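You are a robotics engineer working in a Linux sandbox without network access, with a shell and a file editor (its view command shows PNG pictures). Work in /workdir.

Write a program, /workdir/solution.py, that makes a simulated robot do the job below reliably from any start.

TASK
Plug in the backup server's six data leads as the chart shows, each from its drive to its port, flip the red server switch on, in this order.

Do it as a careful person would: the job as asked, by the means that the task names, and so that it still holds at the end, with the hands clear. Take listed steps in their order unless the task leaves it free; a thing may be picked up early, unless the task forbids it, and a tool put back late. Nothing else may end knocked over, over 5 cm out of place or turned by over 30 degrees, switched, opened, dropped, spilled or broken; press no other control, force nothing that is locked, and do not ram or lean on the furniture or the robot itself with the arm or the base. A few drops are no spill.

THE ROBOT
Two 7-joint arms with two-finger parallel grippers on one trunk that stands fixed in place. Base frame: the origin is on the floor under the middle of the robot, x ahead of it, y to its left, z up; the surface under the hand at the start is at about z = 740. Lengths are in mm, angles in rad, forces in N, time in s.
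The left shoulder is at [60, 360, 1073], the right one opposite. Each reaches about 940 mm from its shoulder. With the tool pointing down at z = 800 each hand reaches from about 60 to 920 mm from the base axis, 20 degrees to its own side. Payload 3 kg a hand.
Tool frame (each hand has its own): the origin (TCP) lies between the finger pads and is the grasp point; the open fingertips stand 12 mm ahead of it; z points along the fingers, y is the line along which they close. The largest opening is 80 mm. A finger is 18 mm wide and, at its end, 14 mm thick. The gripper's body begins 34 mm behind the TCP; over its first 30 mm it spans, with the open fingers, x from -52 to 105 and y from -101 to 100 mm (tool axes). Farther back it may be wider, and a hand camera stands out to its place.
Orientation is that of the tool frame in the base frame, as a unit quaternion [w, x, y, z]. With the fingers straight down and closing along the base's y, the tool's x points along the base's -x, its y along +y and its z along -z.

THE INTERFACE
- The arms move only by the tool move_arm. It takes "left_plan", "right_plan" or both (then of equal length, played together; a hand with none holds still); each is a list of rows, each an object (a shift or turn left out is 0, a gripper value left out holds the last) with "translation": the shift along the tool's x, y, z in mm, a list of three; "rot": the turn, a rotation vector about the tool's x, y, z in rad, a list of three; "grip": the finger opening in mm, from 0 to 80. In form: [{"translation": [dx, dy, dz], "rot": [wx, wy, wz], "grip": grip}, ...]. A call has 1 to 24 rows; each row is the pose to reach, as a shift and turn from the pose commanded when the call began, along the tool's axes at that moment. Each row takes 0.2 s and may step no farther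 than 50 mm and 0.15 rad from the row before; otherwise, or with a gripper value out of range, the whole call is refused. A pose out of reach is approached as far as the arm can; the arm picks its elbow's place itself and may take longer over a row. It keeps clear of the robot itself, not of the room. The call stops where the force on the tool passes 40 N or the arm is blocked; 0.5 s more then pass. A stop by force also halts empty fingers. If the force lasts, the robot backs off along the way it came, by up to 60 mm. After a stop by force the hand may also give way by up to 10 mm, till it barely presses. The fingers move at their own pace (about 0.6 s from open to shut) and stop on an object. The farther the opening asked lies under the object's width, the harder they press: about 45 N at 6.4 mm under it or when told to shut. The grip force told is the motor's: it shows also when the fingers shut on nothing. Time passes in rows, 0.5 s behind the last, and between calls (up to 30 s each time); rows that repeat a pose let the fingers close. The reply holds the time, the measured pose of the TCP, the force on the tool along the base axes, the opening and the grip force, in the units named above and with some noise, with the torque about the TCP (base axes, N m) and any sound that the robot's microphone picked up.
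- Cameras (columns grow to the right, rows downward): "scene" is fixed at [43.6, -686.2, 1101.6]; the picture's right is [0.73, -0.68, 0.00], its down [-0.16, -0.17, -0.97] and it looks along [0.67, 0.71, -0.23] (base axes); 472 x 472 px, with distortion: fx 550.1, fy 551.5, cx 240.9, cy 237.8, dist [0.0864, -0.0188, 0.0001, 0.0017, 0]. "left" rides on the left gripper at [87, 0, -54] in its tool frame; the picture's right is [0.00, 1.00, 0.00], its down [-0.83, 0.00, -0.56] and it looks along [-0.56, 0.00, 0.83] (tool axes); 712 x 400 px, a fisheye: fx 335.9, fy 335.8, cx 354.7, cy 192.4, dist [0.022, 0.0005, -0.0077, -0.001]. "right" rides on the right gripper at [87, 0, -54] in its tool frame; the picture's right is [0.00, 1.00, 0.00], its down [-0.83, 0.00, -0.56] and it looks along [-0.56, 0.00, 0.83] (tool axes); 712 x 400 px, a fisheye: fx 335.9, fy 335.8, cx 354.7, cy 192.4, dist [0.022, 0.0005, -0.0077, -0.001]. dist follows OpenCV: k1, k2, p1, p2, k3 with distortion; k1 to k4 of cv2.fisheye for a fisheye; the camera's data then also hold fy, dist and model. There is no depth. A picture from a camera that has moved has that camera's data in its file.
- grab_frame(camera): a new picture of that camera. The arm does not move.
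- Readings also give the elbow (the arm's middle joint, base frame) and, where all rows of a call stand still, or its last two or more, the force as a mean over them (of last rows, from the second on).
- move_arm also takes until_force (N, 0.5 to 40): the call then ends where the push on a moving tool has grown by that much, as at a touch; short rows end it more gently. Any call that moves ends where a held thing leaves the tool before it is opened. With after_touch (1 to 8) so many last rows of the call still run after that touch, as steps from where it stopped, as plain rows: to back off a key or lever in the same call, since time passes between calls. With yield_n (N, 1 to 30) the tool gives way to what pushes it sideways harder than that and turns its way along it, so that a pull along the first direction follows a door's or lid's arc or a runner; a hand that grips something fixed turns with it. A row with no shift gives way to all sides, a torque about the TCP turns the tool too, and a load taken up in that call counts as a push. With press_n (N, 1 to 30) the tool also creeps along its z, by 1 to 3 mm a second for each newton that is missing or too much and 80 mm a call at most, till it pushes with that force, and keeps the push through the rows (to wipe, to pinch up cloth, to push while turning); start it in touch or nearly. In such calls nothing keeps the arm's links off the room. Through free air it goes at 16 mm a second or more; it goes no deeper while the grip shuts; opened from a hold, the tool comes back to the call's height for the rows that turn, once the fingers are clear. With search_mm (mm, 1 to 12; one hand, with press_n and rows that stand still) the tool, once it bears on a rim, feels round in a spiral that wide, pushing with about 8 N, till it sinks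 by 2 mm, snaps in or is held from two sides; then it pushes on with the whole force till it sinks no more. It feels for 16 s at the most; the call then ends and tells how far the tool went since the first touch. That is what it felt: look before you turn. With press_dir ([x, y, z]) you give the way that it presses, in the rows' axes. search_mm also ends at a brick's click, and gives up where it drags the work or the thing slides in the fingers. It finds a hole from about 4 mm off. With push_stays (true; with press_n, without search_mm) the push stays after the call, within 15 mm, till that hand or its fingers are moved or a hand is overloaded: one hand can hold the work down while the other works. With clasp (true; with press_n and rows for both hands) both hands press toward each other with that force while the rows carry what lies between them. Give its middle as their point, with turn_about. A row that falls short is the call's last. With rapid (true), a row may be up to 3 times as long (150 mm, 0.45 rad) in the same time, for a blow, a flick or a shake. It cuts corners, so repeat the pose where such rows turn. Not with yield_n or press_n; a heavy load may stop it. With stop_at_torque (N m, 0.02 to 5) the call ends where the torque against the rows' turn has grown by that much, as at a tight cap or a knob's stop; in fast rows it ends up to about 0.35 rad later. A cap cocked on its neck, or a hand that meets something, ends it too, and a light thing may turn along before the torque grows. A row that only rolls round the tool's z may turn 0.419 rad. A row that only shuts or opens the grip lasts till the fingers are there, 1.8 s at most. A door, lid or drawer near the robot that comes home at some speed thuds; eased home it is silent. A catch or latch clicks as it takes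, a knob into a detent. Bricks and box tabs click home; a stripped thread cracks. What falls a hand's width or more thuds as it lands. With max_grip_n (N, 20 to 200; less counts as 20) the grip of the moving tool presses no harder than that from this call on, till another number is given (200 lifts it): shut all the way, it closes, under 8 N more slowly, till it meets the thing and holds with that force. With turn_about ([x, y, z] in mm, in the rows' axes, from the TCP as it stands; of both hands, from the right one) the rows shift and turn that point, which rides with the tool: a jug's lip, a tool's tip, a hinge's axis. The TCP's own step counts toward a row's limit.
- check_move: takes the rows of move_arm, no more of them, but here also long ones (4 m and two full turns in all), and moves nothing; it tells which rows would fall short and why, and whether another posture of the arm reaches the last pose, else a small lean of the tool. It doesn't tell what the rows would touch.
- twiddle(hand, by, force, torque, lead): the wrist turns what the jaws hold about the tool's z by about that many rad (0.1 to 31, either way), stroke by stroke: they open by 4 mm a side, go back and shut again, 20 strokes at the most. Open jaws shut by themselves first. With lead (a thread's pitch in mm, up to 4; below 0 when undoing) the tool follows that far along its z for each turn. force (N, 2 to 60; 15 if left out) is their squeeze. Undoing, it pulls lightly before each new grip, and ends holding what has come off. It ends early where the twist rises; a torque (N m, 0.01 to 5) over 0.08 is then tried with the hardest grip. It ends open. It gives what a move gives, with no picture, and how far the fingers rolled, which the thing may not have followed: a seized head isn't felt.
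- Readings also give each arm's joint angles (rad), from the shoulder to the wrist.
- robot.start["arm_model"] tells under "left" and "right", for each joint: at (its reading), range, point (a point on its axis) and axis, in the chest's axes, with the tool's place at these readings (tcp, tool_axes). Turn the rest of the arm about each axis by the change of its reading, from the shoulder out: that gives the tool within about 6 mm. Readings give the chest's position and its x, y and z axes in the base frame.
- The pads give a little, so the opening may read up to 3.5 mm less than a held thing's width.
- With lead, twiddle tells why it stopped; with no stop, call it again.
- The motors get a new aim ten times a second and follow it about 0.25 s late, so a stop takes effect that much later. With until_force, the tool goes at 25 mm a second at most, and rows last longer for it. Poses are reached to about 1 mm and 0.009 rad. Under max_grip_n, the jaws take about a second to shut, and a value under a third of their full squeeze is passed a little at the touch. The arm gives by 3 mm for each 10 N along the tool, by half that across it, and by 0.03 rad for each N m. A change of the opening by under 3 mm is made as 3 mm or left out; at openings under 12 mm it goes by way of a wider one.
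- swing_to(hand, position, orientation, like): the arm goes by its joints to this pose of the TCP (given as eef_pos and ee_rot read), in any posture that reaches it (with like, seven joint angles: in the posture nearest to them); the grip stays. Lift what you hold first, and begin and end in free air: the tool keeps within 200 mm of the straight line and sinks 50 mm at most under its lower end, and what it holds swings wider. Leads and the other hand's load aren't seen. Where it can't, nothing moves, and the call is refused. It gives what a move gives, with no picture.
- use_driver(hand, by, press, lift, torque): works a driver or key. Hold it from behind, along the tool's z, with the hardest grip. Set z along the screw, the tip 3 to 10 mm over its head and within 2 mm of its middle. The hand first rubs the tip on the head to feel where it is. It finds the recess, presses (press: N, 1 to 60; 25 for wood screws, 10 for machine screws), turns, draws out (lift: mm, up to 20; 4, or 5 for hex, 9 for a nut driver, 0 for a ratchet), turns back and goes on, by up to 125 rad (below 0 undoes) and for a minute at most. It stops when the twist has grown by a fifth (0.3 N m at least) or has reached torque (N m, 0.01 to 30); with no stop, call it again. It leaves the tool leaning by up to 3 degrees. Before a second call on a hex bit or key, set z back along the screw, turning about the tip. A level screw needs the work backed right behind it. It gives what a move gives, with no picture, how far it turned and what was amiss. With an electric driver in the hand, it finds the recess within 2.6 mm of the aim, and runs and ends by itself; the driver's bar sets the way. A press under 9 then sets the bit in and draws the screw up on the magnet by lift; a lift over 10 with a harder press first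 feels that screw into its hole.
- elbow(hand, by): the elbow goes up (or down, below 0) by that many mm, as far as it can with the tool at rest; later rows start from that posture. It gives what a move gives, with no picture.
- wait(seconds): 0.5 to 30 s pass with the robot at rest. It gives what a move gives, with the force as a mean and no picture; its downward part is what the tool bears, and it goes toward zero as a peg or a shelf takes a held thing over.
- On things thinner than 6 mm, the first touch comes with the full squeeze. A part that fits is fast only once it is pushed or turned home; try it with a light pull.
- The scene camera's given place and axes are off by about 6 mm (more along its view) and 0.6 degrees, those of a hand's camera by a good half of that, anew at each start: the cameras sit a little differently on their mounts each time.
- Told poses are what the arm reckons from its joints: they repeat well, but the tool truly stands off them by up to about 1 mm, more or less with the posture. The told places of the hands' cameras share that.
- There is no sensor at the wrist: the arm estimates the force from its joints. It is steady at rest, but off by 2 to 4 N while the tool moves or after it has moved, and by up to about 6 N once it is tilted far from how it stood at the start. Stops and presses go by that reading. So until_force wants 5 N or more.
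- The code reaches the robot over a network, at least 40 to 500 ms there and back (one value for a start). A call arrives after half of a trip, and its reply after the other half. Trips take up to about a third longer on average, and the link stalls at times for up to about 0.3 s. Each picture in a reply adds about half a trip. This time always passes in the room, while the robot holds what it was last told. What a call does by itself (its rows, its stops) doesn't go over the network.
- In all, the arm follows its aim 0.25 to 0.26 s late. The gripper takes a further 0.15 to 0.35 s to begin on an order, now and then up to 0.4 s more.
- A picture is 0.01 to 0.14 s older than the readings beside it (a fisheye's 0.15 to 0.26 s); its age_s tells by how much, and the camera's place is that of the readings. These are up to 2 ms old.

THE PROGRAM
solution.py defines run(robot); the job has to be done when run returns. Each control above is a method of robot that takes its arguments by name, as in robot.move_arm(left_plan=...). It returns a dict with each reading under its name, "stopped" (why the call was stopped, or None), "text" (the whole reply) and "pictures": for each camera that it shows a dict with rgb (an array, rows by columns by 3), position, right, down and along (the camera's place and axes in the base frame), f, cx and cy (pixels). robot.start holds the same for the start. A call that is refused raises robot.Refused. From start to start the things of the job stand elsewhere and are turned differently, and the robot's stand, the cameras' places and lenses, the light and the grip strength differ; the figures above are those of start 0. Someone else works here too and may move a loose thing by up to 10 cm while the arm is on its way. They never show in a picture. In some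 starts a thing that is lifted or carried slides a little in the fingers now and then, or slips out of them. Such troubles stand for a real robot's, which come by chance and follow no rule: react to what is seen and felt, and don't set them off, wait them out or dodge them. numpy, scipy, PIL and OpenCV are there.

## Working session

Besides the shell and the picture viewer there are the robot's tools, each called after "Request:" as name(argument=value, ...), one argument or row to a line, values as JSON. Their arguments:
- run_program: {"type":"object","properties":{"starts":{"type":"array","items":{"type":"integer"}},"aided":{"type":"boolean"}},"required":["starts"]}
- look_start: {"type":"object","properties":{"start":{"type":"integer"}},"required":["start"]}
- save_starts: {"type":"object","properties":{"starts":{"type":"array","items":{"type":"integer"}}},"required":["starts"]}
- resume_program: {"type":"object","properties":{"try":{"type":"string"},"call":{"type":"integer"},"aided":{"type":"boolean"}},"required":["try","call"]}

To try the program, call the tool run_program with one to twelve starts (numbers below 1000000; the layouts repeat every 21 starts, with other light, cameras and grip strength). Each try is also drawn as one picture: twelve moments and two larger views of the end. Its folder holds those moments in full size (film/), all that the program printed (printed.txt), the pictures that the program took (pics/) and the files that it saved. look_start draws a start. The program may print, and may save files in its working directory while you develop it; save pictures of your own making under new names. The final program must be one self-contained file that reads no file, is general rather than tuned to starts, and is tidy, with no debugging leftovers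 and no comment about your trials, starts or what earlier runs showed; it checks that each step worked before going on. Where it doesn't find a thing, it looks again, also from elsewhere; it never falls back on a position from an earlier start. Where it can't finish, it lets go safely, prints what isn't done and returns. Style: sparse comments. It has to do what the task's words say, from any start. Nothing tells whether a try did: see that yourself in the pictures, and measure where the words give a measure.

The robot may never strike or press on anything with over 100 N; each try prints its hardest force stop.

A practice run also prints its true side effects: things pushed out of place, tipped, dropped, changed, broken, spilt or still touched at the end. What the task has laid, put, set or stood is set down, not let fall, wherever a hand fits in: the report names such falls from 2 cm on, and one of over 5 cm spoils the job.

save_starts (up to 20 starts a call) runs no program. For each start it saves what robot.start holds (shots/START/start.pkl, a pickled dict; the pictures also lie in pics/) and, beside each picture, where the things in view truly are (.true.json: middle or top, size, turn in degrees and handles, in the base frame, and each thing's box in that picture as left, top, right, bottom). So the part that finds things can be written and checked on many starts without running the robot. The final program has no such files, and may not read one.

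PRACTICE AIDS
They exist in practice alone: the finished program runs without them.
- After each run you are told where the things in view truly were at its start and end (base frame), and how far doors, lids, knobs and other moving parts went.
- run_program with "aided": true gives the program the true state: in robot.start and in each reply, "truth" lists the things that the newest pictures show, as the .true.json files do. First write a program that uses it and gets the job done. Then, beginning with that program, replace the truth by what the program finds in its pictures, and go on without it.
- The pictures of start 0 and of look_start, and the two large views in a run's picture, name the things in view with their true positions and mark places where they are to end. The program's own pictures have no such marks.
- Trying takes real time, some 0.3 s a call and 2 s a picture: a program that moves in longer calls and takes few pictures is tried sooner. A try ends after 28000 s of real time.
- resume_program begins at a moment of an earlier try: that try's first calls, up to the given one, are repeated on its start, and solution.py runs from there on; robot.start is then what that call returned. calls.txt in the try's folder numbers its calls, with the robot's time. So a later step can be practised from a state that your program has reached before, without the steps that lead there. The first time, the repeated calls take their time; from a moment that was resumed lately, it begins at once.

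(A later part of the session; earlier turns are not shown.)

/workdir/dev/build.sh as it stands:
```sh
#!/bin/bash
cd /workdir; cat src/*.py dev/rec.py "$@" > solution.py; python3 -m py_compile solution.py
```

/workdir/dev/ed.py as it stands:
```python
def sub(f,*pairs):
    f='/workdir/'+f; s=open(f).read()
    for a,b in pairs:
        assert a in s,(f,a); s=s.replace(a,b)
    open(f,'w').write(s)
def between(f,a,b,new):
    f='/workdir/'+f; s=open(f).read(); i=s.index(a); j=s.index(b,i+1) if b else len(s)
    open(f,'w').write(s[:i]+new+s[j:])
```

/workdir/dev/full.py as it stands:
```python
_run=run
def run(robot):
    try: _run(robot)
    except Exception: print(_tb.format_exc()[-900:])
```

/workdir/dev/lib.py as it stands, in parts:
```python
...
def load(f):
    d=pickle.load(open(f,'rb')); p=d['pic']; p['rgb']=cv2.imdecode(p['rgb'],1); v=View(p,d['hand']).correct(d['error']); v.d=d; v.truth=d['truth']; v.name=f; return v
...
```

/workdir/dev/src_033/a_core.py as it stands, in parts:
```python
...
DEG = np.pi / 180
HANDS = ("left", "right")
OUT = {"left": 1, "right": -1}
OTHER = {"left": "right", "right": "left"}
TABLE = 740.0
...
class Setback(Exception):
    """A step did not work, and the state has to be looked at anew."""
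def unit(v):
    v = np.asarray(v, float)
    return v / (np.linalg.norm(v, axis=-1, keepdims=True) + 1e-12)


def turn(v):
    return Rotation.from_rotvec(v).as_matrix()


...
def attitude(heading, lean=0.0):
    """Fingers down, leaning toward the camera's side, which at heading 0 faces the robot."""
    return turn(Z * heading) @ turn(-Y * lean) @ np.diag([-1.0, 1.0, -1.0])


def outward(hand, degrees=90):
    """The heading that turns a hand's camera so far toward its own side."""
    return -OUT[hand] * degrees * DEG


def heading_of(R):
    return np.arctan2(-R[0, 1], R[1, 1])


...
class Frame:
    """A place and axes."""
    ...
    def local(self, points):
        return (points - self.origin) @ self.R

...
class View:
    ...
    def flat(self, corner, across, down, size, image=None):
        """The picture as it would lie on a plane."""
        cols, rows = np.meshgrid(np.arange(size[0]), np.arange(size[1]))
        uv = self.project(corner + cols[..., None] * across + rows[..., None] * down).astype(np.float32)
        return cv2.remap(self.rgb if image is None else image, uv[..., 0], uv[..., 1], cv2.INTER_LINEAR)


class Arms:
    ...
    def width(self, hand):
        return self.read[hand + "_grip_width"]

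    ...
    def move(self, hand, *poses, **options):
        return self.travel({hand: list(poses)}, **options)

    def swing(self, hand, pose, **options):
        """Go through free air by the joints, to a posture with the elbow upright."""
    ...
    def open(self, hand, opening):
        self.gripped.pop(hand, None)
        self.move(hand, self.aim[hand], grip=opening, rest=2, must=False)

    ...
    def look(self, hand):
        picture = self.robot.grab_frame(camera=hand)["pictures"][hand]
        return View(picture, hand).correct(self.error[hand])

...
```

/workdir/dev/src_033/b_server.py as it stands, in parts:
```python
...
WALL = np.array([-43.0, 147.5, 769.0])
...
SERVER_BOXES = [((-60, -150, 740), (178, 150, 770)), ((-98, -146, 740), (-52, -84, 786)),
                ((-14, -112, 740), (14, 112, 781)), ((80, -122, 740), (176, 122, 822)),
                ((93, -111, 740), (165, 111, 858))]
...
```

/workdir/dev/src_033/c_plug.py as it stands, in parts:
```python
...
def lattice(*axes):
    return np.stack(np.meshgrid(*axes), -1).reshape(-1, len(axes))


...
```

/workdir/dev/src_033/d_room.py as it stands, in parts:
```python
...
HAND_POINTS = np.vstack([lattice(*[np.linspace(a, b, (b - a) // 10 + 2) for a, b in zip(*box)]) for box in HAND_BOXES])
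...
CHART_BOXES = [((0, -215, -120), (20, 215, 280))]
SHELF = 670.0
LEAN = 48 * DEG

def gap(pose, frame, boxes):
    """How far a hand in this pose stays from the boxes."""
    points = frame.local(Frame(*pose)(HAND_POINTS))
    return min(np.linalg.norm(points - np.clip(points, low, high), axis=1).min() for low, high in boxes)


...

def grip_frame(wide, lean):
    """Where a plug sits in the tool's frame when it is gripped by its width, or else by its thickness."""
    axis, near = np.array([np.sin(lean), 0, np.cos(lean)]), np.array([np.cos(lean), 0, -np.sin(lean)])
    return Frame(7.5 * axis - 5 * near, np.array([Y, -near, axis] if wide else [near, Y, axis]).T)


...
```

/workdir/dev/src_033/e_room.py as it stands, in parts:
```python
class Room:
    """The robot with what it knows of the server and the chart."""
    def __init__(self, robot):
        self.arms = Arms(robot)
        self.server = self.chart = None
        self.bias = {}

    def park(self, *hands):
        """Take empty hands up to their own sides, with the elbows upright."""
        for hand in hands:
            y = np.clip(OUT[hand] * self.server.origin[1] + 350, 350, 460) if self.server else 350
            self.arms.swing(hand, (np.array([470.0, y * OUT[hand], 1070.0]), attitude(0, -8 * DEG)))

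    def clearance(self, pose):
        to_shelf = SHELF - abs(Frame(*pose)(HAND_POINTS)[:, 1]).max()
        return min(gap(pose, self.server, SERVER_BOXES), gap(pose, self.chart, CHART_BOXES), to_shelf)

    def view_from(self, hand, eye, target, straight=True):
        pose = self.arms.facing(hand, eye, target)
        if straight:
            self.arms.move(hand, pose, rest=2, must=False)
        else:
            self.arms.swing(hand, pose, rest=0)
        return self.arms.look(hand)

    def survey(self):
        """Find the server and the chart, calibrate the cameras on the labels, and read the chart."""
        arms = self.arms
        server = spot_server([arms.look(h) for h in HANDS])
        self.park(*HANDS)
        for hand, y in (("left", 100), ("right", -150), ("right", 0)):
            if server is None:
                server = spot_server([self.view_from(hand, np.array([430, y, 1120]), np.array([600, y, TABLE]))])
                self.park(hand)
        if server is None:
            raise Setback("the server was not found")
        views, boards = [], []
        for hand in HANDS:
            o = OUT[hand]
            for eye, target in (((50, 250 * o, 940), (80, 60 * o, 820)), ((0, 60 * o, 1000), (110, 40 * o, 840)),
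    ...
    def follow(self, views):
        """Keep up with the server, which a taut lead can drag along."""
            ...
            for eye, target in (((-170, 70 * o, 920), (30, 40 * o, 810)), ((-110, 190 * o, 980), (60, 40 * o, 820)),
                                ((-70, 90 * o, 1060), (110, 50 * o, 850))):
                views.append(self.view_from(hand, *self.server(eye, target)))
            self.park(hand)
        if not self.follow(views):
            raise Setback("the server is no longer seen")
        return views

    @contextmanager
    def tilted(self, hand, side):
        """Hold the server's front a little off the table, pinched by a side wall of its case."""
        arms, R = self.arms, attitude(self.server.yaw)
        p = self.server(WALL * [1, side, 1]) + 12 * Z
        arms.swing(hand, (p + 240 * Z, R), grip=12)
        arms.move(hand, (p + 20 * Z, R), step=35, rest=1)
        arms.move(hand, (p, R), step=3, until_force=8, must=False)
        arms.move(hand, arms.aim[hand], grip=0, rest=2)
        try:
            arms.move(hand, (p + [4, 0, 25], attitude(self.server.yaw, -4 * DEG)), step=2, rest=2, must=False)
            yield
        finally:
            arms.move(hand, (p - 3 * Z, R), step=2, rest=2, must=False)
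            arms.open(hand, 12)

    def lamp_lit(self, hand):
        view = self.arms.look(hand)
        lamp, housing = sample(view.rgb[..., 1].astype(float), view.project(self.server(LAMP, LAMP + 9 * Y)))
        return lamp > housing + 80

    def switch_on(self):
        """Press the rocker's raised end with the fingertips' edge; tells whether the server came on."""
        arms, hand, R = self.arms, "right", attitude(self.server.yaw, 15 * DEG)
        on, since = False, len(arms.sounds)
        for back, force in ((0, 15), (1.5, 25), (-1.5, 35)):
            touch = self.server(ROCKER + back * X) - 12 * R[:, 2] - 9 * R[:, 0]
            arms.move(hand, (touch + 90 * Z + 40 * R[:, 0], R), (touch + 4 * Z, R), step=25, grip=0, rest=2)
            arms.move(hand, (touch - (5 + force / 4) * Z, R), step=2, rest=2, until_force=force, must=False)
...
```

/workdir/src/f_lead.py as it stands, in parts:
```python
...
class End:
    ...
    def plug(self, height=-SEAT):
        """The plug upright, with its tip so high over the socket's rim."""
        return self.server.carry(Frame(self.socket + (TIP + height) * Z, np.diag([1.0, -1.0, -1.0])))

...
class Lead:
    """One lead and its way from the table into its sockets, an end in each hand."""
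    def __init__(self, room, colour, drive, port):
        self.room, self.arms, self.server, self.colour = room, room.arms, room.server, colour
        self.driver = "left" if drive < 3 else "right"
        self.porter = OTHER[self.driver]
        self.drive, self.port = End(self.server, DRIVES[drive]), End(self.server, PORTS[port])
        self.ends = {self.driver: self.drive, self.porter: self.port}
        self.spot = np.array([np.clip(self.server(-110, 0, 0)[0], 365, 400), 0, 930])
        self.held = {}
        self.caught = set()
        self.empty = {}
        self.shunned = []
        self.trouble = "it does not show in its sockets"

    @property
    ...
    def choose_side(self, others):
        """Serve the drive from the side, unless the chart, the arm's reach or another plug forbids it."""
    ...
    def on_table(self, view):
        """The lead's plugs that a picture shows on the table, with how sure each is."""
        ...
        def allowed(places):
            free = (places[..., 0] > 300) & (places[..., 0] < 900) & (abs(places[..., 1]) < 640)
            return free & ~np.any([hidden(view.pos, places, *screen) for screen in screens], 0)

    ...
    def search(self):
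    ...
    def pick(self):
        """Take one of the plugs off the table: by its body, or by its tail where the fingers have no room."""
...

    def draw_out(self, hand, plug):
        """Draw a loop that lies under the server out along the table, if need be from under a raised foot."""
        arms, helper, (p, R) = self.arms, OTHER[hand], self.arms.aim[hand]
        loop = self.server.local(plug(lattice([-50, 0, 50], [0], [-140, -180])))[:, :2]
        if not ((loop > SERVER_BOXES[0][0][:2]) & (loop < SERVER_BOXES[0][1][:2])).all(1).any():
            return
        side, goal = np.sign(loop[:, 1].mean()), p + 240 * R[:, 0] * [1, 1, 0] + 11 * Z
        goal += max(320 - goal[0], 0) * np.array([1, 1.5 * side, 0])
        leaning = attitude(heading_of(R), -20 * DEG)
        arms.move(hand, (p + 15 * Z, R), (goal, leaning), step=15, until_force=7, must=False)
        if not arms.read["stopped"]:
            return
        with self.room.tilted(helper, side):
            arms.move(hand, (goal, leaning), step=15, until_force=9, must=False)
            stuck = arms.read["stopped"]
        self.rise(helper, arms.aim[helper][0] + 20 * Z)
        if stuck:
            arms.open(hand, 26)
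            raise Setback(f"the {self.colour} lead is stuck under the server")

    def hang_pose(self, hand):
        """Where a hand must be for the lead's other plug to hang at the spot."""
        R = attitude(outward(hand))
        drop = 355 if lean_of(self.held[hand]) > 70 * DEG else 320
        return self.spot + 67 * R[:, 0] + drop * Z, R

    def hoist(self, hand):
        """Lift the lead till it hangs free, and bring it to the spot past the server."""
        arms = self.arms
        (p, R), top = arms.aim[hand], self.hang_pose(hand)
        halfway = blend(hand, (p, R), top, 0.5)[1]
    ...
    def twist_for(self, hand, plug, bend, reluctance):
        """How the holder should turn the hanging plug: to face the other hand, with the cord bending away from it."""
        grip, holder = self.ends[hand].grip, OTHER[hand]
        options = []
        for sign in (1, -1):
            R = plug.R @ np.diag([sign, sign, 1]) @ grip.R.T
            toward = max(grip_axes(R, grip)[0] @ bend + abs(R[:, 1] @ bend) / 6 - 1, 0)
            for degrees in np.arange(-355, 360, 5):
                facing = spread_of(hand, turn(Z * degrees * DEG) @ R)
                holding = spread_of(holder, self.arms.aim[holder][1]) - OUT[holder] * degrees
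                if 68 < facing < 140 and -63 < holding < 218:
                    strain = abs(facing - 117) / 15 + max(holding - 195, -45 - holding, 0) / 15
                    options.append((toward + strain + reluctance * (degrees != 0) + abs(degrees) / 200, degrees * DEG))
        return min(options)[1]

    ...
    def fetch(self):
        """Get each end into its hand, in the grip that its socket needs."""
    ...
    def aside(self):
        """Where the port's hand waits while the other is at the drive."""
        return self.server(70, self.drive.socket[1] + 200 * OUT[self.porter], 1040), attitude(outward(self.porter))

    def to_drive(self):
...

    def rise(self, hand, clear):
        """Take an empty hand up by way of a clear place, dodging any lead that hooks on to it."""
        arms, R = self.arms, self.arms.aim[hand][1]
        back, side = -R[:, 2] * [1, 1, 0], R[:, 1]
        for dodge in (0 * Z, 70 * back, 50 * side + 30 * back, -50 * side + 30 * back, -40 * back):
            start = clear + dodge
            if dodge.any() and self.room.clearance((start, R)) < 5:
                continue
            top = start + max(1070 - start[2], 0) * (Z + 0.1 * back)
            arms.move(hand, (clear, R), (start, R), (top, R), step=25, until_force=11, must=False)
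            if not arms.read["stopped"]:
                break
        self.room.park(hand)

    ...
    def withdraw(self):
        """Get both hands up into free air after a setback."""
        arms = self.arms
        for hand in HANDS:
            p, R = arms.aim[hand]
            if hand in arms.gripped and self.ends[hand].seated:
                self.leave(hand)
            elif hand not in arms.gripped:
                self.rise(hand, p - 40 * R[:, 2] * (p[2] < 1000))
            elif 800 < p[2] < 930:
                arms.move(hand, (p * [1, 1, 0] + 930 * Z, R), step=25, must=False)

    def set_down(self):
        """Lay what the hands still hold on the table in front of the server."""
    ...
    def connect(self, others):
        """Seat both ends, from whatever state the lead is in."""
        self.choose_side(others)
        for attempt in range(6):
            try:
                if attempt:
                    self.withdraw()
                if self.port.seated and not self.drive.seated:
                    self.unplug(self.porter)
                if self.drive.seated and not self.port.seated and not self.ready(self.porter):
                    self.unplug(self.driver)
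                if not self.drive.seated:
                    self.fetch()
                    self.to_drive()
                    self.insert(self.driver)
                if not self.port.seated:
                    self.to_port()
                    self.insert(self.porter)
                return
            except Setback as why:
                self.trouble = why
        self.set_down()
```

```bash
cd /workdir && python3 - <<'E'
exec(open('dev/ed.py').read())
sub('src/d_room.py',("SHELF = 670.0\n",""),
("def grip_frame(wide, lean):",'''def table_edge(view, side):
    """How far the table reaches to one side: up to where its strips stop looking alike."""
    strips = np.median(view.flat(np.array([950.0, 380 * side, TABLE]), 4 * side * Y, -4 * X, (100, 150)), 0)
    for i in range(8, 92):
        inner, outer = np.median(strips[i - 8:i], 0), np.median(strips[i:i + 8], 0)
        if np.linalg.norm(outer - inner) > 0.22 * np.linalg.norm(inner):
            break
    return side * (392.0 + 4 * i)


def grip_frame(wide, lean):'''))
sub('src/e_room.py',("self.server = self.chart = None","self.server = self.chart = self.edges = None"),
('''        to_shelf = SHELF - abs(Frame(*pose)(HAND_POINTS)[:, 1]).max()
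        return min(gap(pose, self.server, SERVER_BOXES), gap(pose, self.chart, CHART_BOXES), to_shelf)
''','''        to_shelf = 30 + self.inward(Frame(*pose)(HAND_POINTS)).min()
        return min(gap(pose, self.server, SERVER_BOXES), gap(pose, self.chart, CHART_BOXES), to_shelf)

    def inward(self, places):
        """How far places lie within the table's side edges."""
        return np.minimum(self.edges[0] - places[..., 1], places[..., 1] - self.edges[1])
'''),
('''        self.park(*HANDS)
        for hand, y in''','''        self.park(*HANDS)
        self.edges = [table_edge(arms.look(h), OUT[h]) for h in HANDS]
        for hand, y in'''))
between('src/e_room.py','    @contextmanager','    def lamp_lit','''    @contextmanager
    def pinched(self, hand, side):
        """Pinch a side wall of the server's case; gives a function that raises its front by so much."""
        arms, R = self.arms, attitude(self.server.yaw)
        p = self.server(WALL * [1, side, 1]) + 12 * Z

        def lift(height):
            pose = p + self.server.R @ [0.2 * height, 0, height], attitude(self.server.yaw, -0.2 * height * DEG)
            arms.move(hand, pose, step=2, rest=2, must=False)

        arms.swing(hand, (p + 240 * Z, R), grip=12)
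        arms.move(hand, (p + 20 * Z, R), step=35, rest=1)
        arms.move(hand, (p, R), step=3, until_force=8, must=False)
        arms.move(hand, arms.aim[hand], grip=0, rest=2)
        try:
            yield lift
        finally:
            lift(-4)
            arms.open(hand, 12)

''')
f='src/f_lead.py'
sub(f,("& (abs(places[..., 1]) < 640)","& (self.room.inward(places) > 15)"),
("        self.shunned = []\n","        self.shunned = []\n        self.snagged = False\n"),
('''            for degrees in np.arange(-355, 360, 5):''','''            for degrees in np.arange(-357, 360, 3):'''),
('''                if 68 < facing < 140 and -63 < holding < 218:
                    strain = abs(facing - 117) / 15 + max(holding - 195, -45 - holding, 0) / 15
''','''                if 55 < facing < 146 and -64 < holding < 219:
                    strain = abs(facing - 117) / 15 + max(abs(facing - 102) - 38, 0) / 2 + max(abs(holding - 75) - 120, 0) / 15
'''),
('''        return self.server(70, self.drive.socket[1] + 200 * OUT[self.porter], 1040), attitude(outward(self.porter))
''','''        p = self.server(70, self.drive.socket[1] + 200 * OUT[self.porter], 1040)
        reach = p - [60, 360 * OUT[self.porter], 1040]
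        return p - max(np.linalg.norm(reach) - 750, 0) * unit(reach), attitude(outward(self.porter))
'''),
('''    def rise(self, hand, clear):''','''    def rise(self, hand, clear, onward=0.0):'''),
('''            arms.move(hand, (clear, R), (start, R), (top, R), step=25, until_force=11, must=False)
''','''            out = top + np.clip(350 - OUT[hand] * top[1], 0, onward) * OUT[hand] * Y
            arms.move(hand, (clear, R), (start, R), (top, R), (out, R), step=25, until_force=11, must=False)
'''),
('''                self.rise(hand, p - 40 * R[:, 2] * (p[2] < 1000))
''','''                arms.open(hand, max(arms.width(hand), 30))
                self.rise(hand, p - 40 * R[:, 2] * (p[2] < 1000), 250)
'''),
('''        self.choose_side(others)
        for attempt in range(6):
            try:
                if attempt:
                    self.withdraw()
''','''        for attempt in range(6):
            try:
                if attempt:
                    self.withdraw()
'''),
('''                if not self.drive.seated:
                    self.fetch()''','''                if not self.drive.seated:
                    self.choose_side(others)
                    self.fetch()'''))
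between(f,'    def draw_out','    def hang_pose','''    def draw_out(self, hand, plug):
        """Draw a loop that lies under the server out along the table, if need be from under a raised foot."""
        arms, helper, (p, R) = self.arms, OTHER[hand], self.arms.aim[hand]
        loop = self.server.local(plug(lattice([-50, 0, 50], [0], [-140, -180])))[:, :2]
        if not self.snagged and not ((loop > SERVER_BOXES[0][0][:2]) & (loop < SERVER_BOXES[0][1][:2])).all(1).any():
            return
        side, goal = np.sign(loop[:, 1].mean()), p + 240 * R[:, 0] * [1, 1, 0] + 8 * Z
        goal += max(320 - goal[0], 0) * np.array([1, 1.5 * side, 0])
        leaning = attitude(heading_of(R), -20 * DEG)

        def pull(force):
            arms.move(hand, (p + 8 * Z, R), (goal, leaning), step=15, until_force=force, must=False)
            self.snagged = bool(arms.read["stopped"])
            if self.snagged:
                arms.move(hand, (p + 8 * Z, R), step=15, must=False)

        pull(7)
        if self.snagged:
            with self.room.pinched(helper, side) as lift:
                for height in (35, 50):
                    if self.snagged:
                        lift(height)
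                        pull(9)
            self.rise(helper, arms.aim[helper][0] + 20 * Z)
        if self.snagged:
            arms.open(hand, 26)
            self.shunned += [plug.origin] * 3
            raise Setback(f"the {self.colour} lead is stuck under the server")

''')
E
cat > dev/t22.py <<'E'
exec(open('/workdir/dev/lib.py').read())
for run in sorted(glob.glob('runs/0[23]*')):
    a=sorted(glob.glob(run+'/*l_*search.pk')); b=sorted(glob.glob(run+'/*r_*search.pk'))
    if a and b: print(run,[table_edge(load(f),1) for f in a[:3]],[table_edge(load(f),-1) for f in b[:3]])
E
python3 dev/t22.py
```

```text
runs/021_start0 [664.0] [-540.0]
runs/021_start17 [560.0] [-640.0]
runs/023_start17 [560.0] [-640.0]
runs/024_start0 [664.0, 660.0, 660.0] [-540.0, -540.0, -540.0]
runs/024_start17 [560.0, 560.0, 560.0] [-640.0, -640.0, -640.0]
runs/024_start8 [664.0, 660.0, 660.0] [-540.0, -540.0, -540.0]
runs/026_start1 [608.0, 608.0, 608.0] [-592.0, -592.0, -592.0]
runs/026_start10 [508.0, 508.0, 508.0] [-688.0, -692.0, -692.0]
runs/026_start12 [560.0, 560.0, 560.0] [-640.0, -640.0, -640.0]
runs/026_start2 [512.0, 512.0, 512.0] [-688.0, -688.0, -688.0]
runs/026_start6 [508.0, 512.0, 512.0] [-692.0, -692.0, -692.0]
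runs/026_start9 [508.0, 508.0, 508.0] [-692.0, -692.0, -692.0]
runs/027_start1 [608.0, 608.0, 608.0] [-592.0, -592.0, -592.0]
runs/027_start10 [508.0, 508.0, 508.0] [-684.0, -692.0, -692.0]
runs/027_start12 [560.0, 560.0, 560.0] [-640.0, -640.0, -640.0]
runs/027_start2 [512.0, 512.0, 512.0] [-688.0, -688.0, -688.0]
runs/027_start5 [560.0, 560.0, 560.0] [-640.0, -640.0, -640.0]
runs/027_start9 [508.0, 508.0, 512.0] [-692.0, -692.0, -692.0]
runs/028_start12 [560.0, 560.0, 560.0] [-640.0, -640.0, -640.0]
runs/028_start13 [508.0, 512.0, 512.0] [-692.0, -692.0, -692.0]
runs/028_start14 [508.0, 508.0, 508.0] [-688.0, -688.0, -688.0]
runs/028_start15 [508.0, 508.0, 508.0] [-692.0, -692.0, -692.0]
runs/028_start5 [560.0, 560.0, 560.0] [-640.0, -640.0, -640.0]
runs/028_start9 [508.0, 508.0, 512.0] [-692.0, -692.0, -692.0]
runs/029_start10 [508.0] [-688.0]
runs/029_start13 [508.0] [-692.0]
runs/030_start10 [508.0] [-688.0]
runs/030_start13 [508.0] [-692.0]
runs/032_start10 [508.0] [-684.0]
runs/032_start13 [508.0] [-692.0]
runs/033_start10 [508.0] [-684.0]
runs/033_start13 [508.0] [-692.0]
runs/034_start0 [660.0, 664.0, 660.0] [-540.0, -532.0, -540.0]
runs/034_start13 [508.0, 512.0, 512.0] [-692.0, -692.0, -692.0]
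runs/034_start3 [508.0, 512.0, 512.0] [-688.0, -688.0, -688.0]
runs/034_start4 [512.0, 512.0, 512.0] [-692.0, -692.0, -692.0]
runs/034_start6 [508.0, 508.0, 508.0] [-692.0, -692.0, -692.0]
runs/034_start9 [508.0, 512.0, 512.0] [-688.0, -692.0, -692.0]
```

```bash
cd /workdir && python3 - <<'E'
exec(open('dev/ed.py').read())
f='src/f_lead.py'
sub(f,('''                    self.choose_side(others)
                    self.fetch()''','''                    self.fetch()'''),
('''                    self.withdraw()
                if self.port.seated and''','''                    self.withdraw()
                self.choose_side(others)
                if self.port.seated and'''))
E
cat > dev/x2.py <<'E'
def run(robot):
    room=Room(robot); rows=room.survey(); arms=room.arms
    lead=Lead(room,*[r for r in rows if r[0]=='red'][0]); LAST[0]=lead; COL[0]='red'
    h,pose,plug=lead.search()
    ps=sorted([p for s,p in lead.on_table(arms.look('left')) if s>0.8],key=lambda p:p.origin[1]); lead.shunned=[ps[-1].origin]*4
    lead.pick(); hand=list(arms.gripped)[0]
    lead.hoist(hand)
    room.follow([room.view_from(OTHER[hand],*room.server((-170,-70,920),(30,-40,810)))])
    room.park(OTHER[hand])
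    lead.set_down()
E
dev/build.sh dev/x2.py
```

```text
(no output)
```

Request:
run_program(
  starts=[13,10],
  aided=true,
)

```text
start 13: the program crashed; ended at 65 s after 50 calls; force stops 0; side effects: nas red lead b is still touched; picture: runs/035_start13/film.png
truly, at the start (base frame, mm): red data lead middle [602.0, 91.0, 743.0]; red plug middle [519.0, 163.0, 746.0], turned -119.0 degrees; red plug middle [496.0, 121.0, 746.0], turned -119.0 degrees; yellow data lead middle [623.0, -396.0, 743.0]; yellow plug middle [518.0, -366.0, 746.0], turned -93.0 degrees; yellow plug middle [515.0, -414.0, 746.0], turned -93.0 degrees; green data lead middle [537.0, 353.0, 743.0]; green plug middle [433.0, 321.0, 746.0], turned -60.0 degrees; green plug middle [456.0, 279.0, 746.0], turned -60.0 degrees; blue data lead middle [739.0, -629.0, 743.0]; blue plug middle [670.0, -543.0, 746.0], turned -128.0 degrees; blue plug middle [640.0, -581.0, 746.0], turned -128.0 degrees; white data lead middle [718.0, 298.0, 743.0]; white plug middle [609.0, 287.0, 746.0], turned -72.0 degrees; white plug middle [624.0, 242.0, 746.0], turned -72.0 degrees; purple data lead middle [578.0, -228.0, 743.0]
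truly, at the end (base frame, mm): red data lead middle [601.0, 79.0, 744.0]; red plug middle [544.0, 173.0, 746.0], turned -135.0 degrees; red plug middle [496.0, 121.0, 754.0], turned -119.0 degrees; yellow data lead middle [623.0, -396.0, 743.0]; yellow plug middle [518.0, -366.0, 746.0], turned -93.0 degrees; yellow plug middle [515.0, -414.0, 746.0], turned -93.0 degrees; green data lead middle [537.0, 353.0, 743.0]; green plug middle [433.0, 321.0, 746.0], turned -60.0 degrees; green plug middle [456.0, 279.0, 746.0], turned -60.0 degrees; blue data lead middle [739.0, -629.0, 743.0]; blue plug middle [670.0, -543.0, 746.0], turned -128.0 degrees; blue plug middle [640.0, -581.0, 746.0], turned -128.0 degrees; white data lead middle [718.0, 298.0, 743.0]; white plug middle [609.0, 287.0, 746.0], turned -72.0 degrees; white plug middle [624.0, 242.0, 746.0], turned -72.0 degrees; purple data lead middle [578.0, -228.0, 743.0]
Traceback (most recent call last):
  File "solution.py", line 1577, in run
    lead.pick(); hand=list(arms.gripped)[0]
    ~~~~~~~~~^^
  File "solution.py", line 1525, in g
    r=f(self,*a,**k)
  File "solution.py", line 1060, in pick
    return self.draw_out(hand, plug)
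           ~~~~~~~~~~~~~^^^^^^^^^^^^
  File "solution.py", line 1525, in g
    r=f(self,*a,**k)
  File "solution.py", line 1088, in draw_out
    with self.room.pinched(helper, side) as lift:
         ~~~~~~~~~~~~~~~~~^^^^^^^^^^^^^^
  File "solution.py", line 894, in pinched
    arms.move(hand, (p + 20 * Z, R), step=35, rest=1)
    ~~~~~~~~~^^^^^^^^^^^^^^^^^^^^^^^^^^^^^^^^^^^^^^^^
  File "solution.py", line 266, in move
    return self.travel({hand: list(poses)}, **options)
           ~~~~~~~~~~~^^^^^^^^^^^^^^^^^^^^^^^^^^^^^^^^
  File "solution.py", line 258, in travel
    raise Setback(f"a move ended early: {self.read['stopped'] or 'out of reach'}")
<run_path>.Setback: a move ended early: out of reach

start 10: the program crashed; ended at 66 s after 50 calls; force stops 0; side effects: nas red lead b is still touched; picture: runs/035_start10/film.png
truly, at the start (base frame, mm): red data lead middle [553.0, 37.0, 743.0]; red plug middle [463.0, 99.0, 746.0], turned -110.0 degrees; red plug middle [445.0, 55.0, 746.0], turned -113.0 degrees; yellow data lead middle [542.0, -405.0, 743.0]; yellow plug middle [433.0, -392.0, 746.0], turned -84.0 degrees; yellow plug middle [438.0, -440.0, 746.0], turned -84.0 degrees; green data lead middle [558.0, 262.0, 743.0]; green plug middle [469.0, 326.0, 746.0], turned -113.0 degrees; green plug middle [450.0, 281.0, 746.0], turned -113.0 degrees; blue data lead middle [591.0, -560.0, 743.0]; blue plug middle [490.0, -518.0, 746.0], turned -100.0 degrees; blue plug middle [482.0, -565.0, 746.0], turned -100.0 degrees; white data lead middle [563.0, 152.0, 743.0]; white plug middle [478.0, 220.0, 746.0], turned -116.0 degrees; white plug middle [457.0, 177.0, 746.0], turned -116.0 degrees; purple data lead middle [556.0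, -328.0, 743.0]
truly, at the end (base frame, mm): red data lead middle [549.0, 56.0, 744.0]; red plug middle [458.0, 138.0, 746.0], turned -121.0 degrees; red plug middle [445.0, 56.0, 754.0], turned -114.0 degrees; yellow data lead middle [542.0, -405.0, 743.0]; yellow plug middle [433.0, -392.0, 746.0], turned -84.0 degrees; yellow plug middle [438.0, -440.0, 746.0], turned -84.0 degrees; green data lead middle [558.0, 262.0, 743.0]; green plug middle [469.0, 326.0, 746.0], turned -113.0 degrees; green plug middle [450.0, 281.0, 746.0], turned -113.0 degrees; blue data lead middle [591.0, -560.0, 743.0]; blue plug middle [490.0, -518.0, 746.0], turned -100.0 degrees; blue plug middle [482.0, -565.0, 746.0], turned -100.0 degrees; white data lead middle [563.0, 152.0, 743.0]; white plug middle [478.0, 220.0, 746.0], turned -116.0 degrees; white plug middle [457.0, 177.0, 746.0], turned -116.0 degrees; purple data lead middle [556.0, -328.0, 743.0]
Traceback (most recent call last):
  File "solution.py", line 1577, in run
    lead.pick(); hand=list(arms.gripped)[0]
    ~~~~~~~~~^^
  File "solution.py", line 1525, in g
    r=f(self,*a,**k)
  File "solution.py", line 1060, in pick
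    return self.draw_out(hand, plug)
           ~~~~~~~~~~~~~^^^^^^^^^^^^
  File "solution.py", line 1525, in g
    r=f(self,*a,**k)
  File "solution.py", line 1088, in draw_out
    with self.room.pinched(helper, side) as lift:
         ~~~~~~~~~~~~~~~~~^^^^^^^^^^^^^^
  File "solution.py", line 894, in pinched
    arms.move(hand, (p + 20 * Z, R), step=35, rest=1)
    ~~~~~~~~~^^^^^^^^^^^^^^^^^^^^^^^^^^^^^^^^^^^^^^^^
  File "solution.py", line 266, in move
    return self.travel({hand: list(poses)}, **options)
           ~~~~~~~~~~~^^^^^^^^^^^^^^^^^^^^^^^^^^^^^^^^
  File "solution.py", line 258, in travel
    raise Setback(f"a move ended early: {self.read['stopped'] or 'out of reach'}")
<run_path>.Setback: a move ended early: out of reach
```

```bash
cd /workdir && grep -h "draw_out" runs/035_start13/log.txt runs/035_start10/log.txt | cut -c1-420
```

```text
  56.6 rdraw_out move l p[440 174 763] hd-29 ln7 w15.9 F[ 0 -2  1] el[ 238  281 1335] q[ 0.4  0.4  0.   2.5 -0.1  0.3  0. ] stopped in row 8 (left hand): the force on the tool changed by as much as was asked; the commanded pose now lies on the row's line, as far along as the tool got
  58.5 rdraw_out move l p[496 120 763] hd-29 ln0 w15.9 F[0 0 0] el[ 258  263 1314] q[ 0.4  0.5  0.1  2.4 -0.1  0.3  0. ] 
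  61.7 rdraw_out swin r p[ 632   78 1022] hd-2 ln0 w80.1 F[-1  0  0] el[ 249 -204 1289] q[ 0.7  0.6 -0.1  1.3  0.1  1.2  0.7] 
  63.8 rdraw_out move r p[ 632   79 1022] hd-2 ln0 w11.7 F[-1  0  0] el[ 248 -204 1289] q[ 0.7  0.6 -0.1  1.3  0.1  1.2  0.7] 
  64.7 rdraw_out move r p[632  79 970] hd-2 ln0 w11.7 F[0 0 0] el[ 255 -198 1279] q[ 0.7  0.6 -0.1  1.4  0.1  1.1  0.7] right hand out of reach, approached as far as the arm can: row 2 (row 2: the arm would meet the other arm; short by 11.0 mm and 0.0 rad)
   # SETBACK draw_out a move ended early: out of reach
  59.5 rdraw_out move l p[396 150 763] hd-25 ln8 w16.1 F[ 0 -2  3] el[ 223  272 1342] q[ 0.5  0.3  0.1  2.6 -0.   0.3  0.1] stopped in row 9 (left hand): the force on the tool changed by as much as was asked; the commanded pose now lies on the row's line, as far along as the tool got
  61.7 rdraw_out move l p[446  55 762] hd-24 ln0 w16.1 F[-1  0  0] el[ 237  231 1315] q[ 0.6  0.5  0.   2.4 -0.1  0.3  0.3] 
  63.8 rdraw_out swin r p[ 568   59 1021] hd4 ln0 w80.0 F[ 2 -2 -1] el[ 209 -235 1336] q[ 0.7  0.4 -0.   1.7  0.   1.1  0.6] 
  65.2 rdraw_out move r p[ 568   59 1021] hd4 ln0 w11.5 F[ 2 -1 -1] el[ 208 -236 1336] q[ 0.7  0.4 -0.   1.7  0.   1.1  0.6] 
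  66.0 rdraw_out move r p[ 568   59 1000] hd4 ln0 w11.5 F[2 0 0] el[ 213 -232 1332] q[ 0.7  0.4 -0.   1.7  0.   1.   0.6] right hand out of reach, approached as far as the arm can: row 1 (row 1: the arm would meet the other arm; short by 9.0 mm and 0.0 rad)
   # SETBACK draw_out a move ended early: out of reach
```

```bash
cd /workdir && python3 - <<'E'
exec(open('dev/ed.py').read())
sub('src/e_room.py',("arms, R = self.arms, attitude(self.server.yaw)\n        p = self.server(WALL","arms, R = self.arms, attitude(self.server.yaw + np.pi)\n        p = self.server(WALL"),
("attitude(self.server.yaw, -0.2 * height * DEG)","R @ turn(-Y * 0.2 * height * DEG)"))
f='src/f_lead.py'
between(f,'    def draw_out','    def hang_pose','''    def draw_out(self, hand, plug):
        """Draw a loop that lies under the server out along the table, if need be from under a raised foot."""
        arms, helper, (p, R) = self.arms, OTHER[hand], self.arms.aim[hand]
        loop = self.server.local(plug(lattice([-50, 0, 50], [0], [-140, -180])))[:, :2]
        if not self.snagged and not ((loop > SERVER_BOXES[0][0][:2]) & (loop < SERVER_BOXES[0][1][:2])).all(1).any():
            return
        side, start = np.sign(loop[:, 1].mean()), p + 8 * Z
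        way = 240 * R[:, 0] * [1, 1, 0]
        way += max(320 - (p + way)[0], 0) * np.array([1, 1.5 * side, 0])

        def pull(force):
            path = (start + 0.45 * way, R), (start + way, attitude(heading_of(R), -20 * DEG))
            arms.move(hand, *path, step=15, until_force=force, must=False)
            self.snagged = bool(arms.read["stopped"])
            if self.snagged:
                arms.move(hand, (arms.aim[hand][0] - 12 * unit(way), R), step=15, must=False)

        arms.move(hand, (start, R))
        pull(7)
        if self.snagged:
            with self.room.pinched(helper, side) as lift:
                for height in (35, 50):
                    if self.snagged:
                        lift(height)
                        pull(9)
            self.rise(helper, arms.aim[helper][0] + 20 * Z)
        if self.snagged:
            arms.open(hand, 26)
            self.shunned += [arms.aim[hand][0]] * 3
            raise Setback(f"the {self.colour} lead is stuck under the server")

''')
E
python3 - <<'E'
exec(open('/workdir/dev/lib.py').read())
R=attitude(np.pi); print(R, R@turn(-Y*0.1), (attitude(0,-0.1))[:,2])
E
dev/build.sh dev/x2.py
```

```text
[[ 1. -0.  0.]
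 [-0. -1.  0.]
 [ 0.  0. -1.]] [[ 1.  -0.  -0.1]
 [-0.  -1.   0. ]
 [-0.1  0.  -1. ]] [-0.1  0.  -1. ]
```

Request:
run_program(
  starts=[13,10],
  aided=true,
)

```text
start 13: the program ran to its end; ended at 161 s after 75 calls; force stops 0; side effects: none; picture: runs/036_start13/film.png
truly, at the start (base frame, mm): red data lead middle [602.0, 91.0, 743.0]; red plug middle [519.0, 163.0, 746.0], turned -119.0 degrees; red plug middle [496.0, 121.0, 746.0], turned -119.0 degrees; yellow data lead middle [623.0, -396.0, 743.0]; yellow plug middle [518.0, -366.0, 746.0], turned -93.0 degrees; yellow plug middle [515.0, -414.0, 746.0], turned -93.0 degrees; green data lead middle [537.0, 353.0, 743.0]; green plug middle [433.0, 321.0, 746.0], turned -60.0 degrees; green plug middle [456.0, 279.0, 746.0], turned -60.0 degrees; blue data lead middle [739.0, -629.0, 743.0]; blue plug middle [670.0, -543.0, 746.0], turned -128.0 degrees; blue plug middle [640.0, -581.0, 746.0], turned -128.0 degrees; white data lead middle [718.0, 298.0, 743.0]; white plug middle [609.0, 287.0, 746.0], turned -72.0 degrees; white plug middle [624.0, 242.0, 746.0], turned -72.0 degrees; purple data lead middle [578.0, -228.0, 743.0]
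truly, at the end (base frame, mm): red data lead middle [626.0, 86.0, 760.0]; red plug middle [541.0, 37.0, 746.0], turned -44.0 degrees; red plug middle [528.0, 54.0, 752.0], turned -88.0 degrees; yellow data lead middle [623.0, -396.0, 743.0]; yellow plug middle [518.0, -366.0, 746.0], turned -93.0 degrees; yellow plug middle [515.0, -414.0, 746.0], turned -93.0 degrees; green data lead middle [537.0, 353.0, 743.0]; green plug middle [433.0, 321.0, 746.0], turned -60.0 degrees; green plug middle [456.0, 279.0, 746.0], turned -60.0 degrees; blue data lead middle [739.0, -629.0, 743.0]; blue plug middle [670.0, -543.0, 746.0], turned -128.0 degrees; blue plug middle [640.0, -581.0, 746.0], turned -128.0 degrees; white data lead middle [718.0, 298.0, 743.0]; white plug middle [609.0, 287.0, 746.0], turned -72.0 degrees; white plug middle [624.0, 242.0, 746.0], turned -72.0 degrees; purple data lead middle [578.0, -229.0, 743.0]

start 10: the program ran to its end; ended at 166 s after 75 calls; force stops 0; side effects: none; picture: runs/036_start10/film.png
truly, at the start (base frame, mm): red data lead middle [553.0, 37.0, 743.0]; red plug middle [463.0, 99.0, 746.0], turned -110.0 degrees; red plug middle [445.0, 55.0, 746.0], turned -113.0 degrees; yellow data lead middle [542.0, -405.0, 743.0]; yellow plug middle [433.0, -392.0, 746.0], turned -84.0 degrees; yellow plug middle [438.0, -440.0, 746.0], turned -84.0 degrees; green data lead middle [558.0, 262.0, 743.0]; green plug middle [469.0, 326.0, 746.0], turned -113.0 degrees; green plug middle [450.0, 281.0, 746.0], turned -113.0 degrees; blue data lead middle [591.0, -560.0, 743.0]; blue plug middle [490.0, -518.0, 746.0], turned -100.0 degrees; blue plug middle [482.0, -565.0, 746.0], turned -100.0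 degrees; white data lead middle [563.0, 152.0, 743.0]; white plug middle [478.0, 220.0, 746.0], turned -116.0 degrees; white plug middle [457.0, 177.0, 746.0], turned -116.0 degrees; purple data lead middle [556.0, -328.0, 743.0]
truly, at the end (base frame, mm): red data lead middle [498.0, -82.0, 743.0]; red plug middle [503.0, 5.0, 746.0], turned -133.0 degrees; red plug middle [460.0, 27.0, 747.0], turned -164.0 degrees; yellow data lead middle [542.0, -405.0, 743.0]; yellow plug middle [433.0, -392.0, 746.0], turned -84.0 degrees; yellow plug middle [438.0, -440.0, 746.0], turned -84.0 degrees; green data lead middle [558.0, 262.0, 743.0]; green plug middle [469.0, 326.0, 746.0], turned -113.0 degrees; green plug middle [450.0, 281.0, 746.0], turned -113.0 degrees; blue data lead middle [591.0, -560.0, 743.0]; blue plug middle [490.0, -518.0, 746.0], turned -100.0 degrees; blue plug middle [482.0, -565.0, 746.0], turned -100.0 degrees; white data lead middle [563.0, 152.0, 743.0]; white plug middle [478.0, 220.0, 746.0], turned -116.0 degrees; white plug middle [457.0, 178.0, 746.0], turned -115.0 degrees; purple data lead middle [556.0, -328.0, 743.0]
```

```bash
cd /workdir && grep -h -E "draw_out|hoist|FOLLOW|set_down|rise" runs/036_start13/log.txt runs/036_start10/log.txt | cut -c1-250
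```

```text
  51.1 rdraw_out move l p[496 121 763] hd-29 ln0 w15.9 F[-1  0 -1] el[ 256  259 1314] q[ 0.5  0.5  0.   2.4 -0.   0.3  0. ] 
  54.2 rdraw_out move l p[458 156 763] hd-29 ln0 w15.9 F[ 0 -1  0] el[ 242  273 1330] q[ 0.4  0.4  0.   2.5 -0.1  0.2  0. ] stopped in row 5 (left hand): the force on the tool changed by as much as was asked; the commanded pose now lies on the row's 
  55.0 rdraw_out move l p[467 148 763] hd-29 ln0 w15.9 F[-1  0  0] el[ 245  269 1327] q[ 0.4  0.4  0.   2.5 -0.1  0.2  0. ] 
  58.8 rdraw_out swin r p[ 632   80 1022] hd178 ln0 w80.1 F[-2 -1  0] el[ 257 -215 1290] q[ 0.6  0.6  0.1  1.3 -0.   1.2 -2.4] 
  60.4 rdraw_out move r p[ 632   80 1021] hd178 ln0 w11.7 F[-2 -1  1] el[ 258 -214 1288] q[ 0.6  0.6  0.1  1.3 -0.   1.2 -2.4] 
  63.0 rdraw_out move r p[632  79 801] hd178 ln0 w11.7 F[-1 -1  0] el[ 329 -226 1201] q[ 0.4  0.9  0.4  1.4 -0.4  0.9 -2.2] 
  65.0 rdraw_out move r p[632  80 781] hd178 ln0 w11.7 F[-1  0  0] el[ 335 -227 1187] q[ 0.3  1.   0.4  1.4 -0.4  0.8 -2.2] 
  66.5 rdraw_out move r p[632  80 781] hd178 ln0 w3.9 F[0 3 0] el[ 335 -226 1187] q[ 0.3  1.   0.4  1.4 -0.4  0.8 -2.2] 
  71.1 rdraw_out move r p[638  78 815] hd178 ln7 w3.9 F[  0  -4 -20] el[ 339 -231 1184] q[ 0.3  1.   0.5  1.3 -0.4  1.1 -2.3] 
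  79.8 rdraw_out move l p[321 288 764] hd-28 ln20 w15.9 F[1 0 0] el[ 199  315 1365] q[ 0.3  0.2 -0.1  2.9 -0.1  0.4 -0.1] 
  82.5 rdraw_out move r p[634  80 793] hd178 ln3 w3.9 F[ -3   1 -20] el[ 337 -230 1187] q[ 0.3  1.   0.4  1.4 -0.4  0.9 -2.3] 
  85.2 rdraw_out move r p[632  80 783] hd178 ln1 w3.9 F[ 1  3 -3] el[ 335 -228 1190] q[ 0.3  1.   0.4  1.4 -0.5  0.8 -2.2] 
  87.6 rdraw_out move r p[631  80 783] hd178 ln1 w12.0 F[0 0 0] el[ 335 -227 1190] q[ 0.3  1.   0.4  1.4 -0.5  0.8 -2.2] 
 100.3 rrise move r p[ 630   80 1070] hd178 ln1 w12.0 F[0 0 0] el[ 279 -251 1289] q[ 0.3  0.6  0.5  1.3 -0.3  1.3 -2.3] 
 104.0 rrise swin r p[ 470 -420 1071] hd-0 ln8 w12.0 F[-1  1  1] el[  38 -358 1399] q[-0.1 -0.3 -0.   2.4 -0.   1.2 -0.1] 
 108.5 rhoist move l p[ 402  288 1286] hd-90 ln0 w16.2 F[ 0 -1 -2] el[ -35  438 1375] q[ 0.5 -0.6 -0.2  2.1 -0.1  1.7 -1.2] 
 111.5 rhoist move l p[ 402   68 1285] hd-90 ln0 w15.9 F[-1  0  1] el[  43  368 1399] q[ 0.6 -0.3  0.   1.9  0.   1.6 -0.9] 
   # FOLLOW 21 n 270 d [ 0.   0.3 -0. ] [-0.   0.2 -0. ] yaw 0.04 
 120.8 rset_down move l p[ 525   62 1000] hd-2 ln0 w15.9 F[-1  0  1] el[ 156  302 1380] q[ 0.5  0.1  0.1  2.1 -0.   0.9  0.5] 
 130.6 rset_down move l p[524  62 768] hd-2 ln0 w15.9 F[ 0 -2  0] el[ 267  241 1296] q[ 0.5  0.6  0.1  2.2 -0.1  0.4  0.6] 
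 132.1 rset_down move l p[524  62 768] hd-2 ln0 w50.1 F[ 0 -2  0] el[ 267  241 1296] q[ 0.5  0.6  0.1  2.2 -0.1  0.4  0.6] 
 145.2 rrise move l p[ 525   62 1046] hd-2 ln0 w50.1 F[0 0 0] el[ 141  310 1386] q[0.5 0.  0.1 2.1 0.  1.  0.5] 
 156.7 rrise move l p[ 524  312 1070] hd-2 ln0 w50.1 F[ 0 -2  0] el[  68  373 1399] q[ 0.3 -0.2 -0.2  2.3 -0.   1.   0.1] 
 158.0 rrise swin l p[ 470  351 1070] hd0 ln8 w50.1 F[ 0 -2  1] el[  35  360 1399] q[ 0.  -0.3  0.   2.4  0.   1.2  0. ] 
 160.7 rrise move r p[ 470 -419 1070] hd-0 ln8 w30.0 F[0 0 1] el[  40 -358 1399] q[-0.1 -0.3 -0.   2.4 -0.   1.2 -0.1] 
 161.4 rrise swin r p[ 470 -419 1070] hd-0 ln8 w30.0 F[0 0 1] el[  40 -358 1399] q[-0.1 -0.3 -0.   2.4 -0.   1.2 -0.1] 
  55.3 rdraw_out move l p[445  55 763] hd-24 ln0 w16.1 F[1 0 1] el[ 237  233 1316] q[ 0.6  0.5  0.1  2.4 -0.1  0.3  0.3] 
  60.8 rdraw_out move l p[394 153 764] hd-24 ln0 w16.1 F[ 1 -1  2] el[ 220  271 1344] q[ 0.5  0.3  0.   2.7 -0.1  0.1  0.2] stopped in row 9 (left hand): the force on the tool changed by as much as was asked; the commanded pose now lies on the row's 
  61.5 rdraw_out move l p[399 142 762] hd-24 ln0 w16.1 F[0 0 0] el[ 221  265 1341] q[ 0.5  0.4  0.   2.7 -0.1  0.1  0.2] 
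  65.4 rdraw_out swin r p[ 569   58 1022] hd-176 ln0 w80.0 F[ 1 -1  1] el[ 215 -244 1336] q[ 0.6  0.4  0.1  1.7 -0.   1.1 -2.5] 
  66.8 rdraw_out move r p[ 568   58 1021] hd-176 ln0 w11.5 F[ 2 -1  1] el[ 215 -244 1336] q[ 0.6  0.4  0.1  1.7 -0.   1.1 -2.5] 
  69.0 rdraw_out move r p[568  58 801] hd-176 ln0 w11.5 F[ 2 -1  0] el[ 274 -199 1259] q[ 0.6  0.7  0.1  1.8 -0.1  0.7 -2.5] 
  70.9 rdraw_out move r p[568  58 782] hd-176 ln0 w11.5 F[ 3 -1  1] el[ 281 -195 1248] q[ 0.6  0.8  0.1  1.8 -0.1  0.6 -2.5] 
  72.3 rdraw_out move r p[568  59 781] hd-176 ln0 w3.9 F[3 0 1] el[ 281 -194 1248] q[ 0.6  0.8  0.1  1.8 -0.1  0.6 -2.5] 
  76.8 rdraw_out move r p[576  58 816] hd-176 ln7 w3.9 F[  4  -1 -23] el[ 286 -207 1252] q[ 0.6  0.7  0.1  1.6 -0.   0.9 -2.5] 
  84.2 rdraw_out move l p[319 292 763] hd-24 ln20 w16.1 F[-1 -2  2] el[ 201  321 1365] q[ 0.3  0.2 -0.   2.9 -0.1  0.4 -0. ] 
  87.0 rdraw_out move r p[570  59 794] hd-176 ln3 w3.9 F[ -1   0 -18] el[ 284 -201 1249] q[ 0.6  0.7  0.1  1.7 -0.1  0.7 -2.5] 
  89.7 rdraw_out move r p[568  59 784] hd-176 ln0 w3.9 F[4 0 1] el[ 278 -194 1250] q[ 0.6  0.7  0.1  1.8 -0.1  0.6 -2.5] 
  91.9 rdraw_out move r p[568  59 784] hd-176 ln0 w12.0 F[ 2 -2  1] el[ 279 -194 1250] q[ 0.6  0.7  0.1  1.8 -0.1  0.6 -2.5] 
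 104.5 rrise move r p[ 567   58 1070] hd-176 ln0 w12.0 F[ 3 -1  0] el[ 204 -250 1345] q[ 0.6  0.3  0.1  1.6 -0.   1.2 -2.5] 
 108.4 rrise swin r p[ 469 -436 1070] hd-0 ln8 w12.0 F[ 2 -1  1] el[  41 -357 1399] q[-0.2 -0.3  0.   2.4 -0.   1.2 -0.2] 
 113.0 rhoist move l p[ 399  291 1286] hd-90 ln0 w16.1 F[ 0 -1 -2] el[ -42  428 1376] q[ 0.5 -0.6 -0.2  2.1 -0.1  1.7 -1.2] 
 116.0 rhoist move l p[ 400   64 1284] hd-90 ln0 w16.1 F[1 0 2] el[  40  363 1399] q[ 0.6 -0.3  0.1  1.9  0.   1.6 -0.9] 
   # FOLLOW 21 n 285 d [-0.1  0.  -0.1] [-0.1  0.1 -0.1] yaw -0.05 
 125.0 rset_down move l p[463  28 999] hd4 ln0 w16.1 F[1 0 3] el[ 128  306 1388] q[ 0.4  0.   0.3  2.2 -0.   0.9  0.8] 
 134.9 rset_down move l p[463  28 767] hd4 ln0 w16.1 F[ 0 -1  4] el[ 253  239 1306] q[ 0.5  0.5  0.2  2.3 -0.2  0.4  0.9] 
 136.6 rset_down move l p[463  28 767] hd4 ln0 w50.1 F[ 1 -1  2] el[ 253  237 1306] q[ 0.5  0.5  0.1  2.3 -0.2  0.4  0.9] 
 149.7 rrise move l p[ 463   28 1045] hd4 ln0 w50.1 F[ 1 -1  1] el[ 111  314 1392] q[ 0.4 -0.   0.3  2.2  0.   1.   0.8] 
 161.2 rrise move l p[ 462  277 1070] hd4 ln0 w50.1 F[ 1 -2  3] el[  11  375 1396] q[ 0.2 -0.4 -0.   2.5 -0.   1.1  0.3] 
 162.3 rrise swin l p[ 470  350 1070] hd0 ln8 w50.1 F[ 0 -1  2] el[  34  361 1399] q[ 0.  -0.3 -0.   2.4  0.   1.2  0. ] 
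 165.1 rrise move r p[ 470 -436 1070] hd0 ln8 w29.9 F[ 3 -2 -1] el[  41 -357 1399] q[-0.2 -0.3  0.   2.4 -0.   1.2 -0.2] 
 165.8 rrise swin r p[ 470 -436 1070] hd0 ln8 w29.9 F[ 3 -2  0] el[  41 -357 1399] q[-0.2 -0.3  0.   2.4 -0.   1.2 -0.2] 
```

```bash
cd /workdir && dev/build.sh dev/full.py && cp -r src dev/src_037
```

```text
(no output)
```

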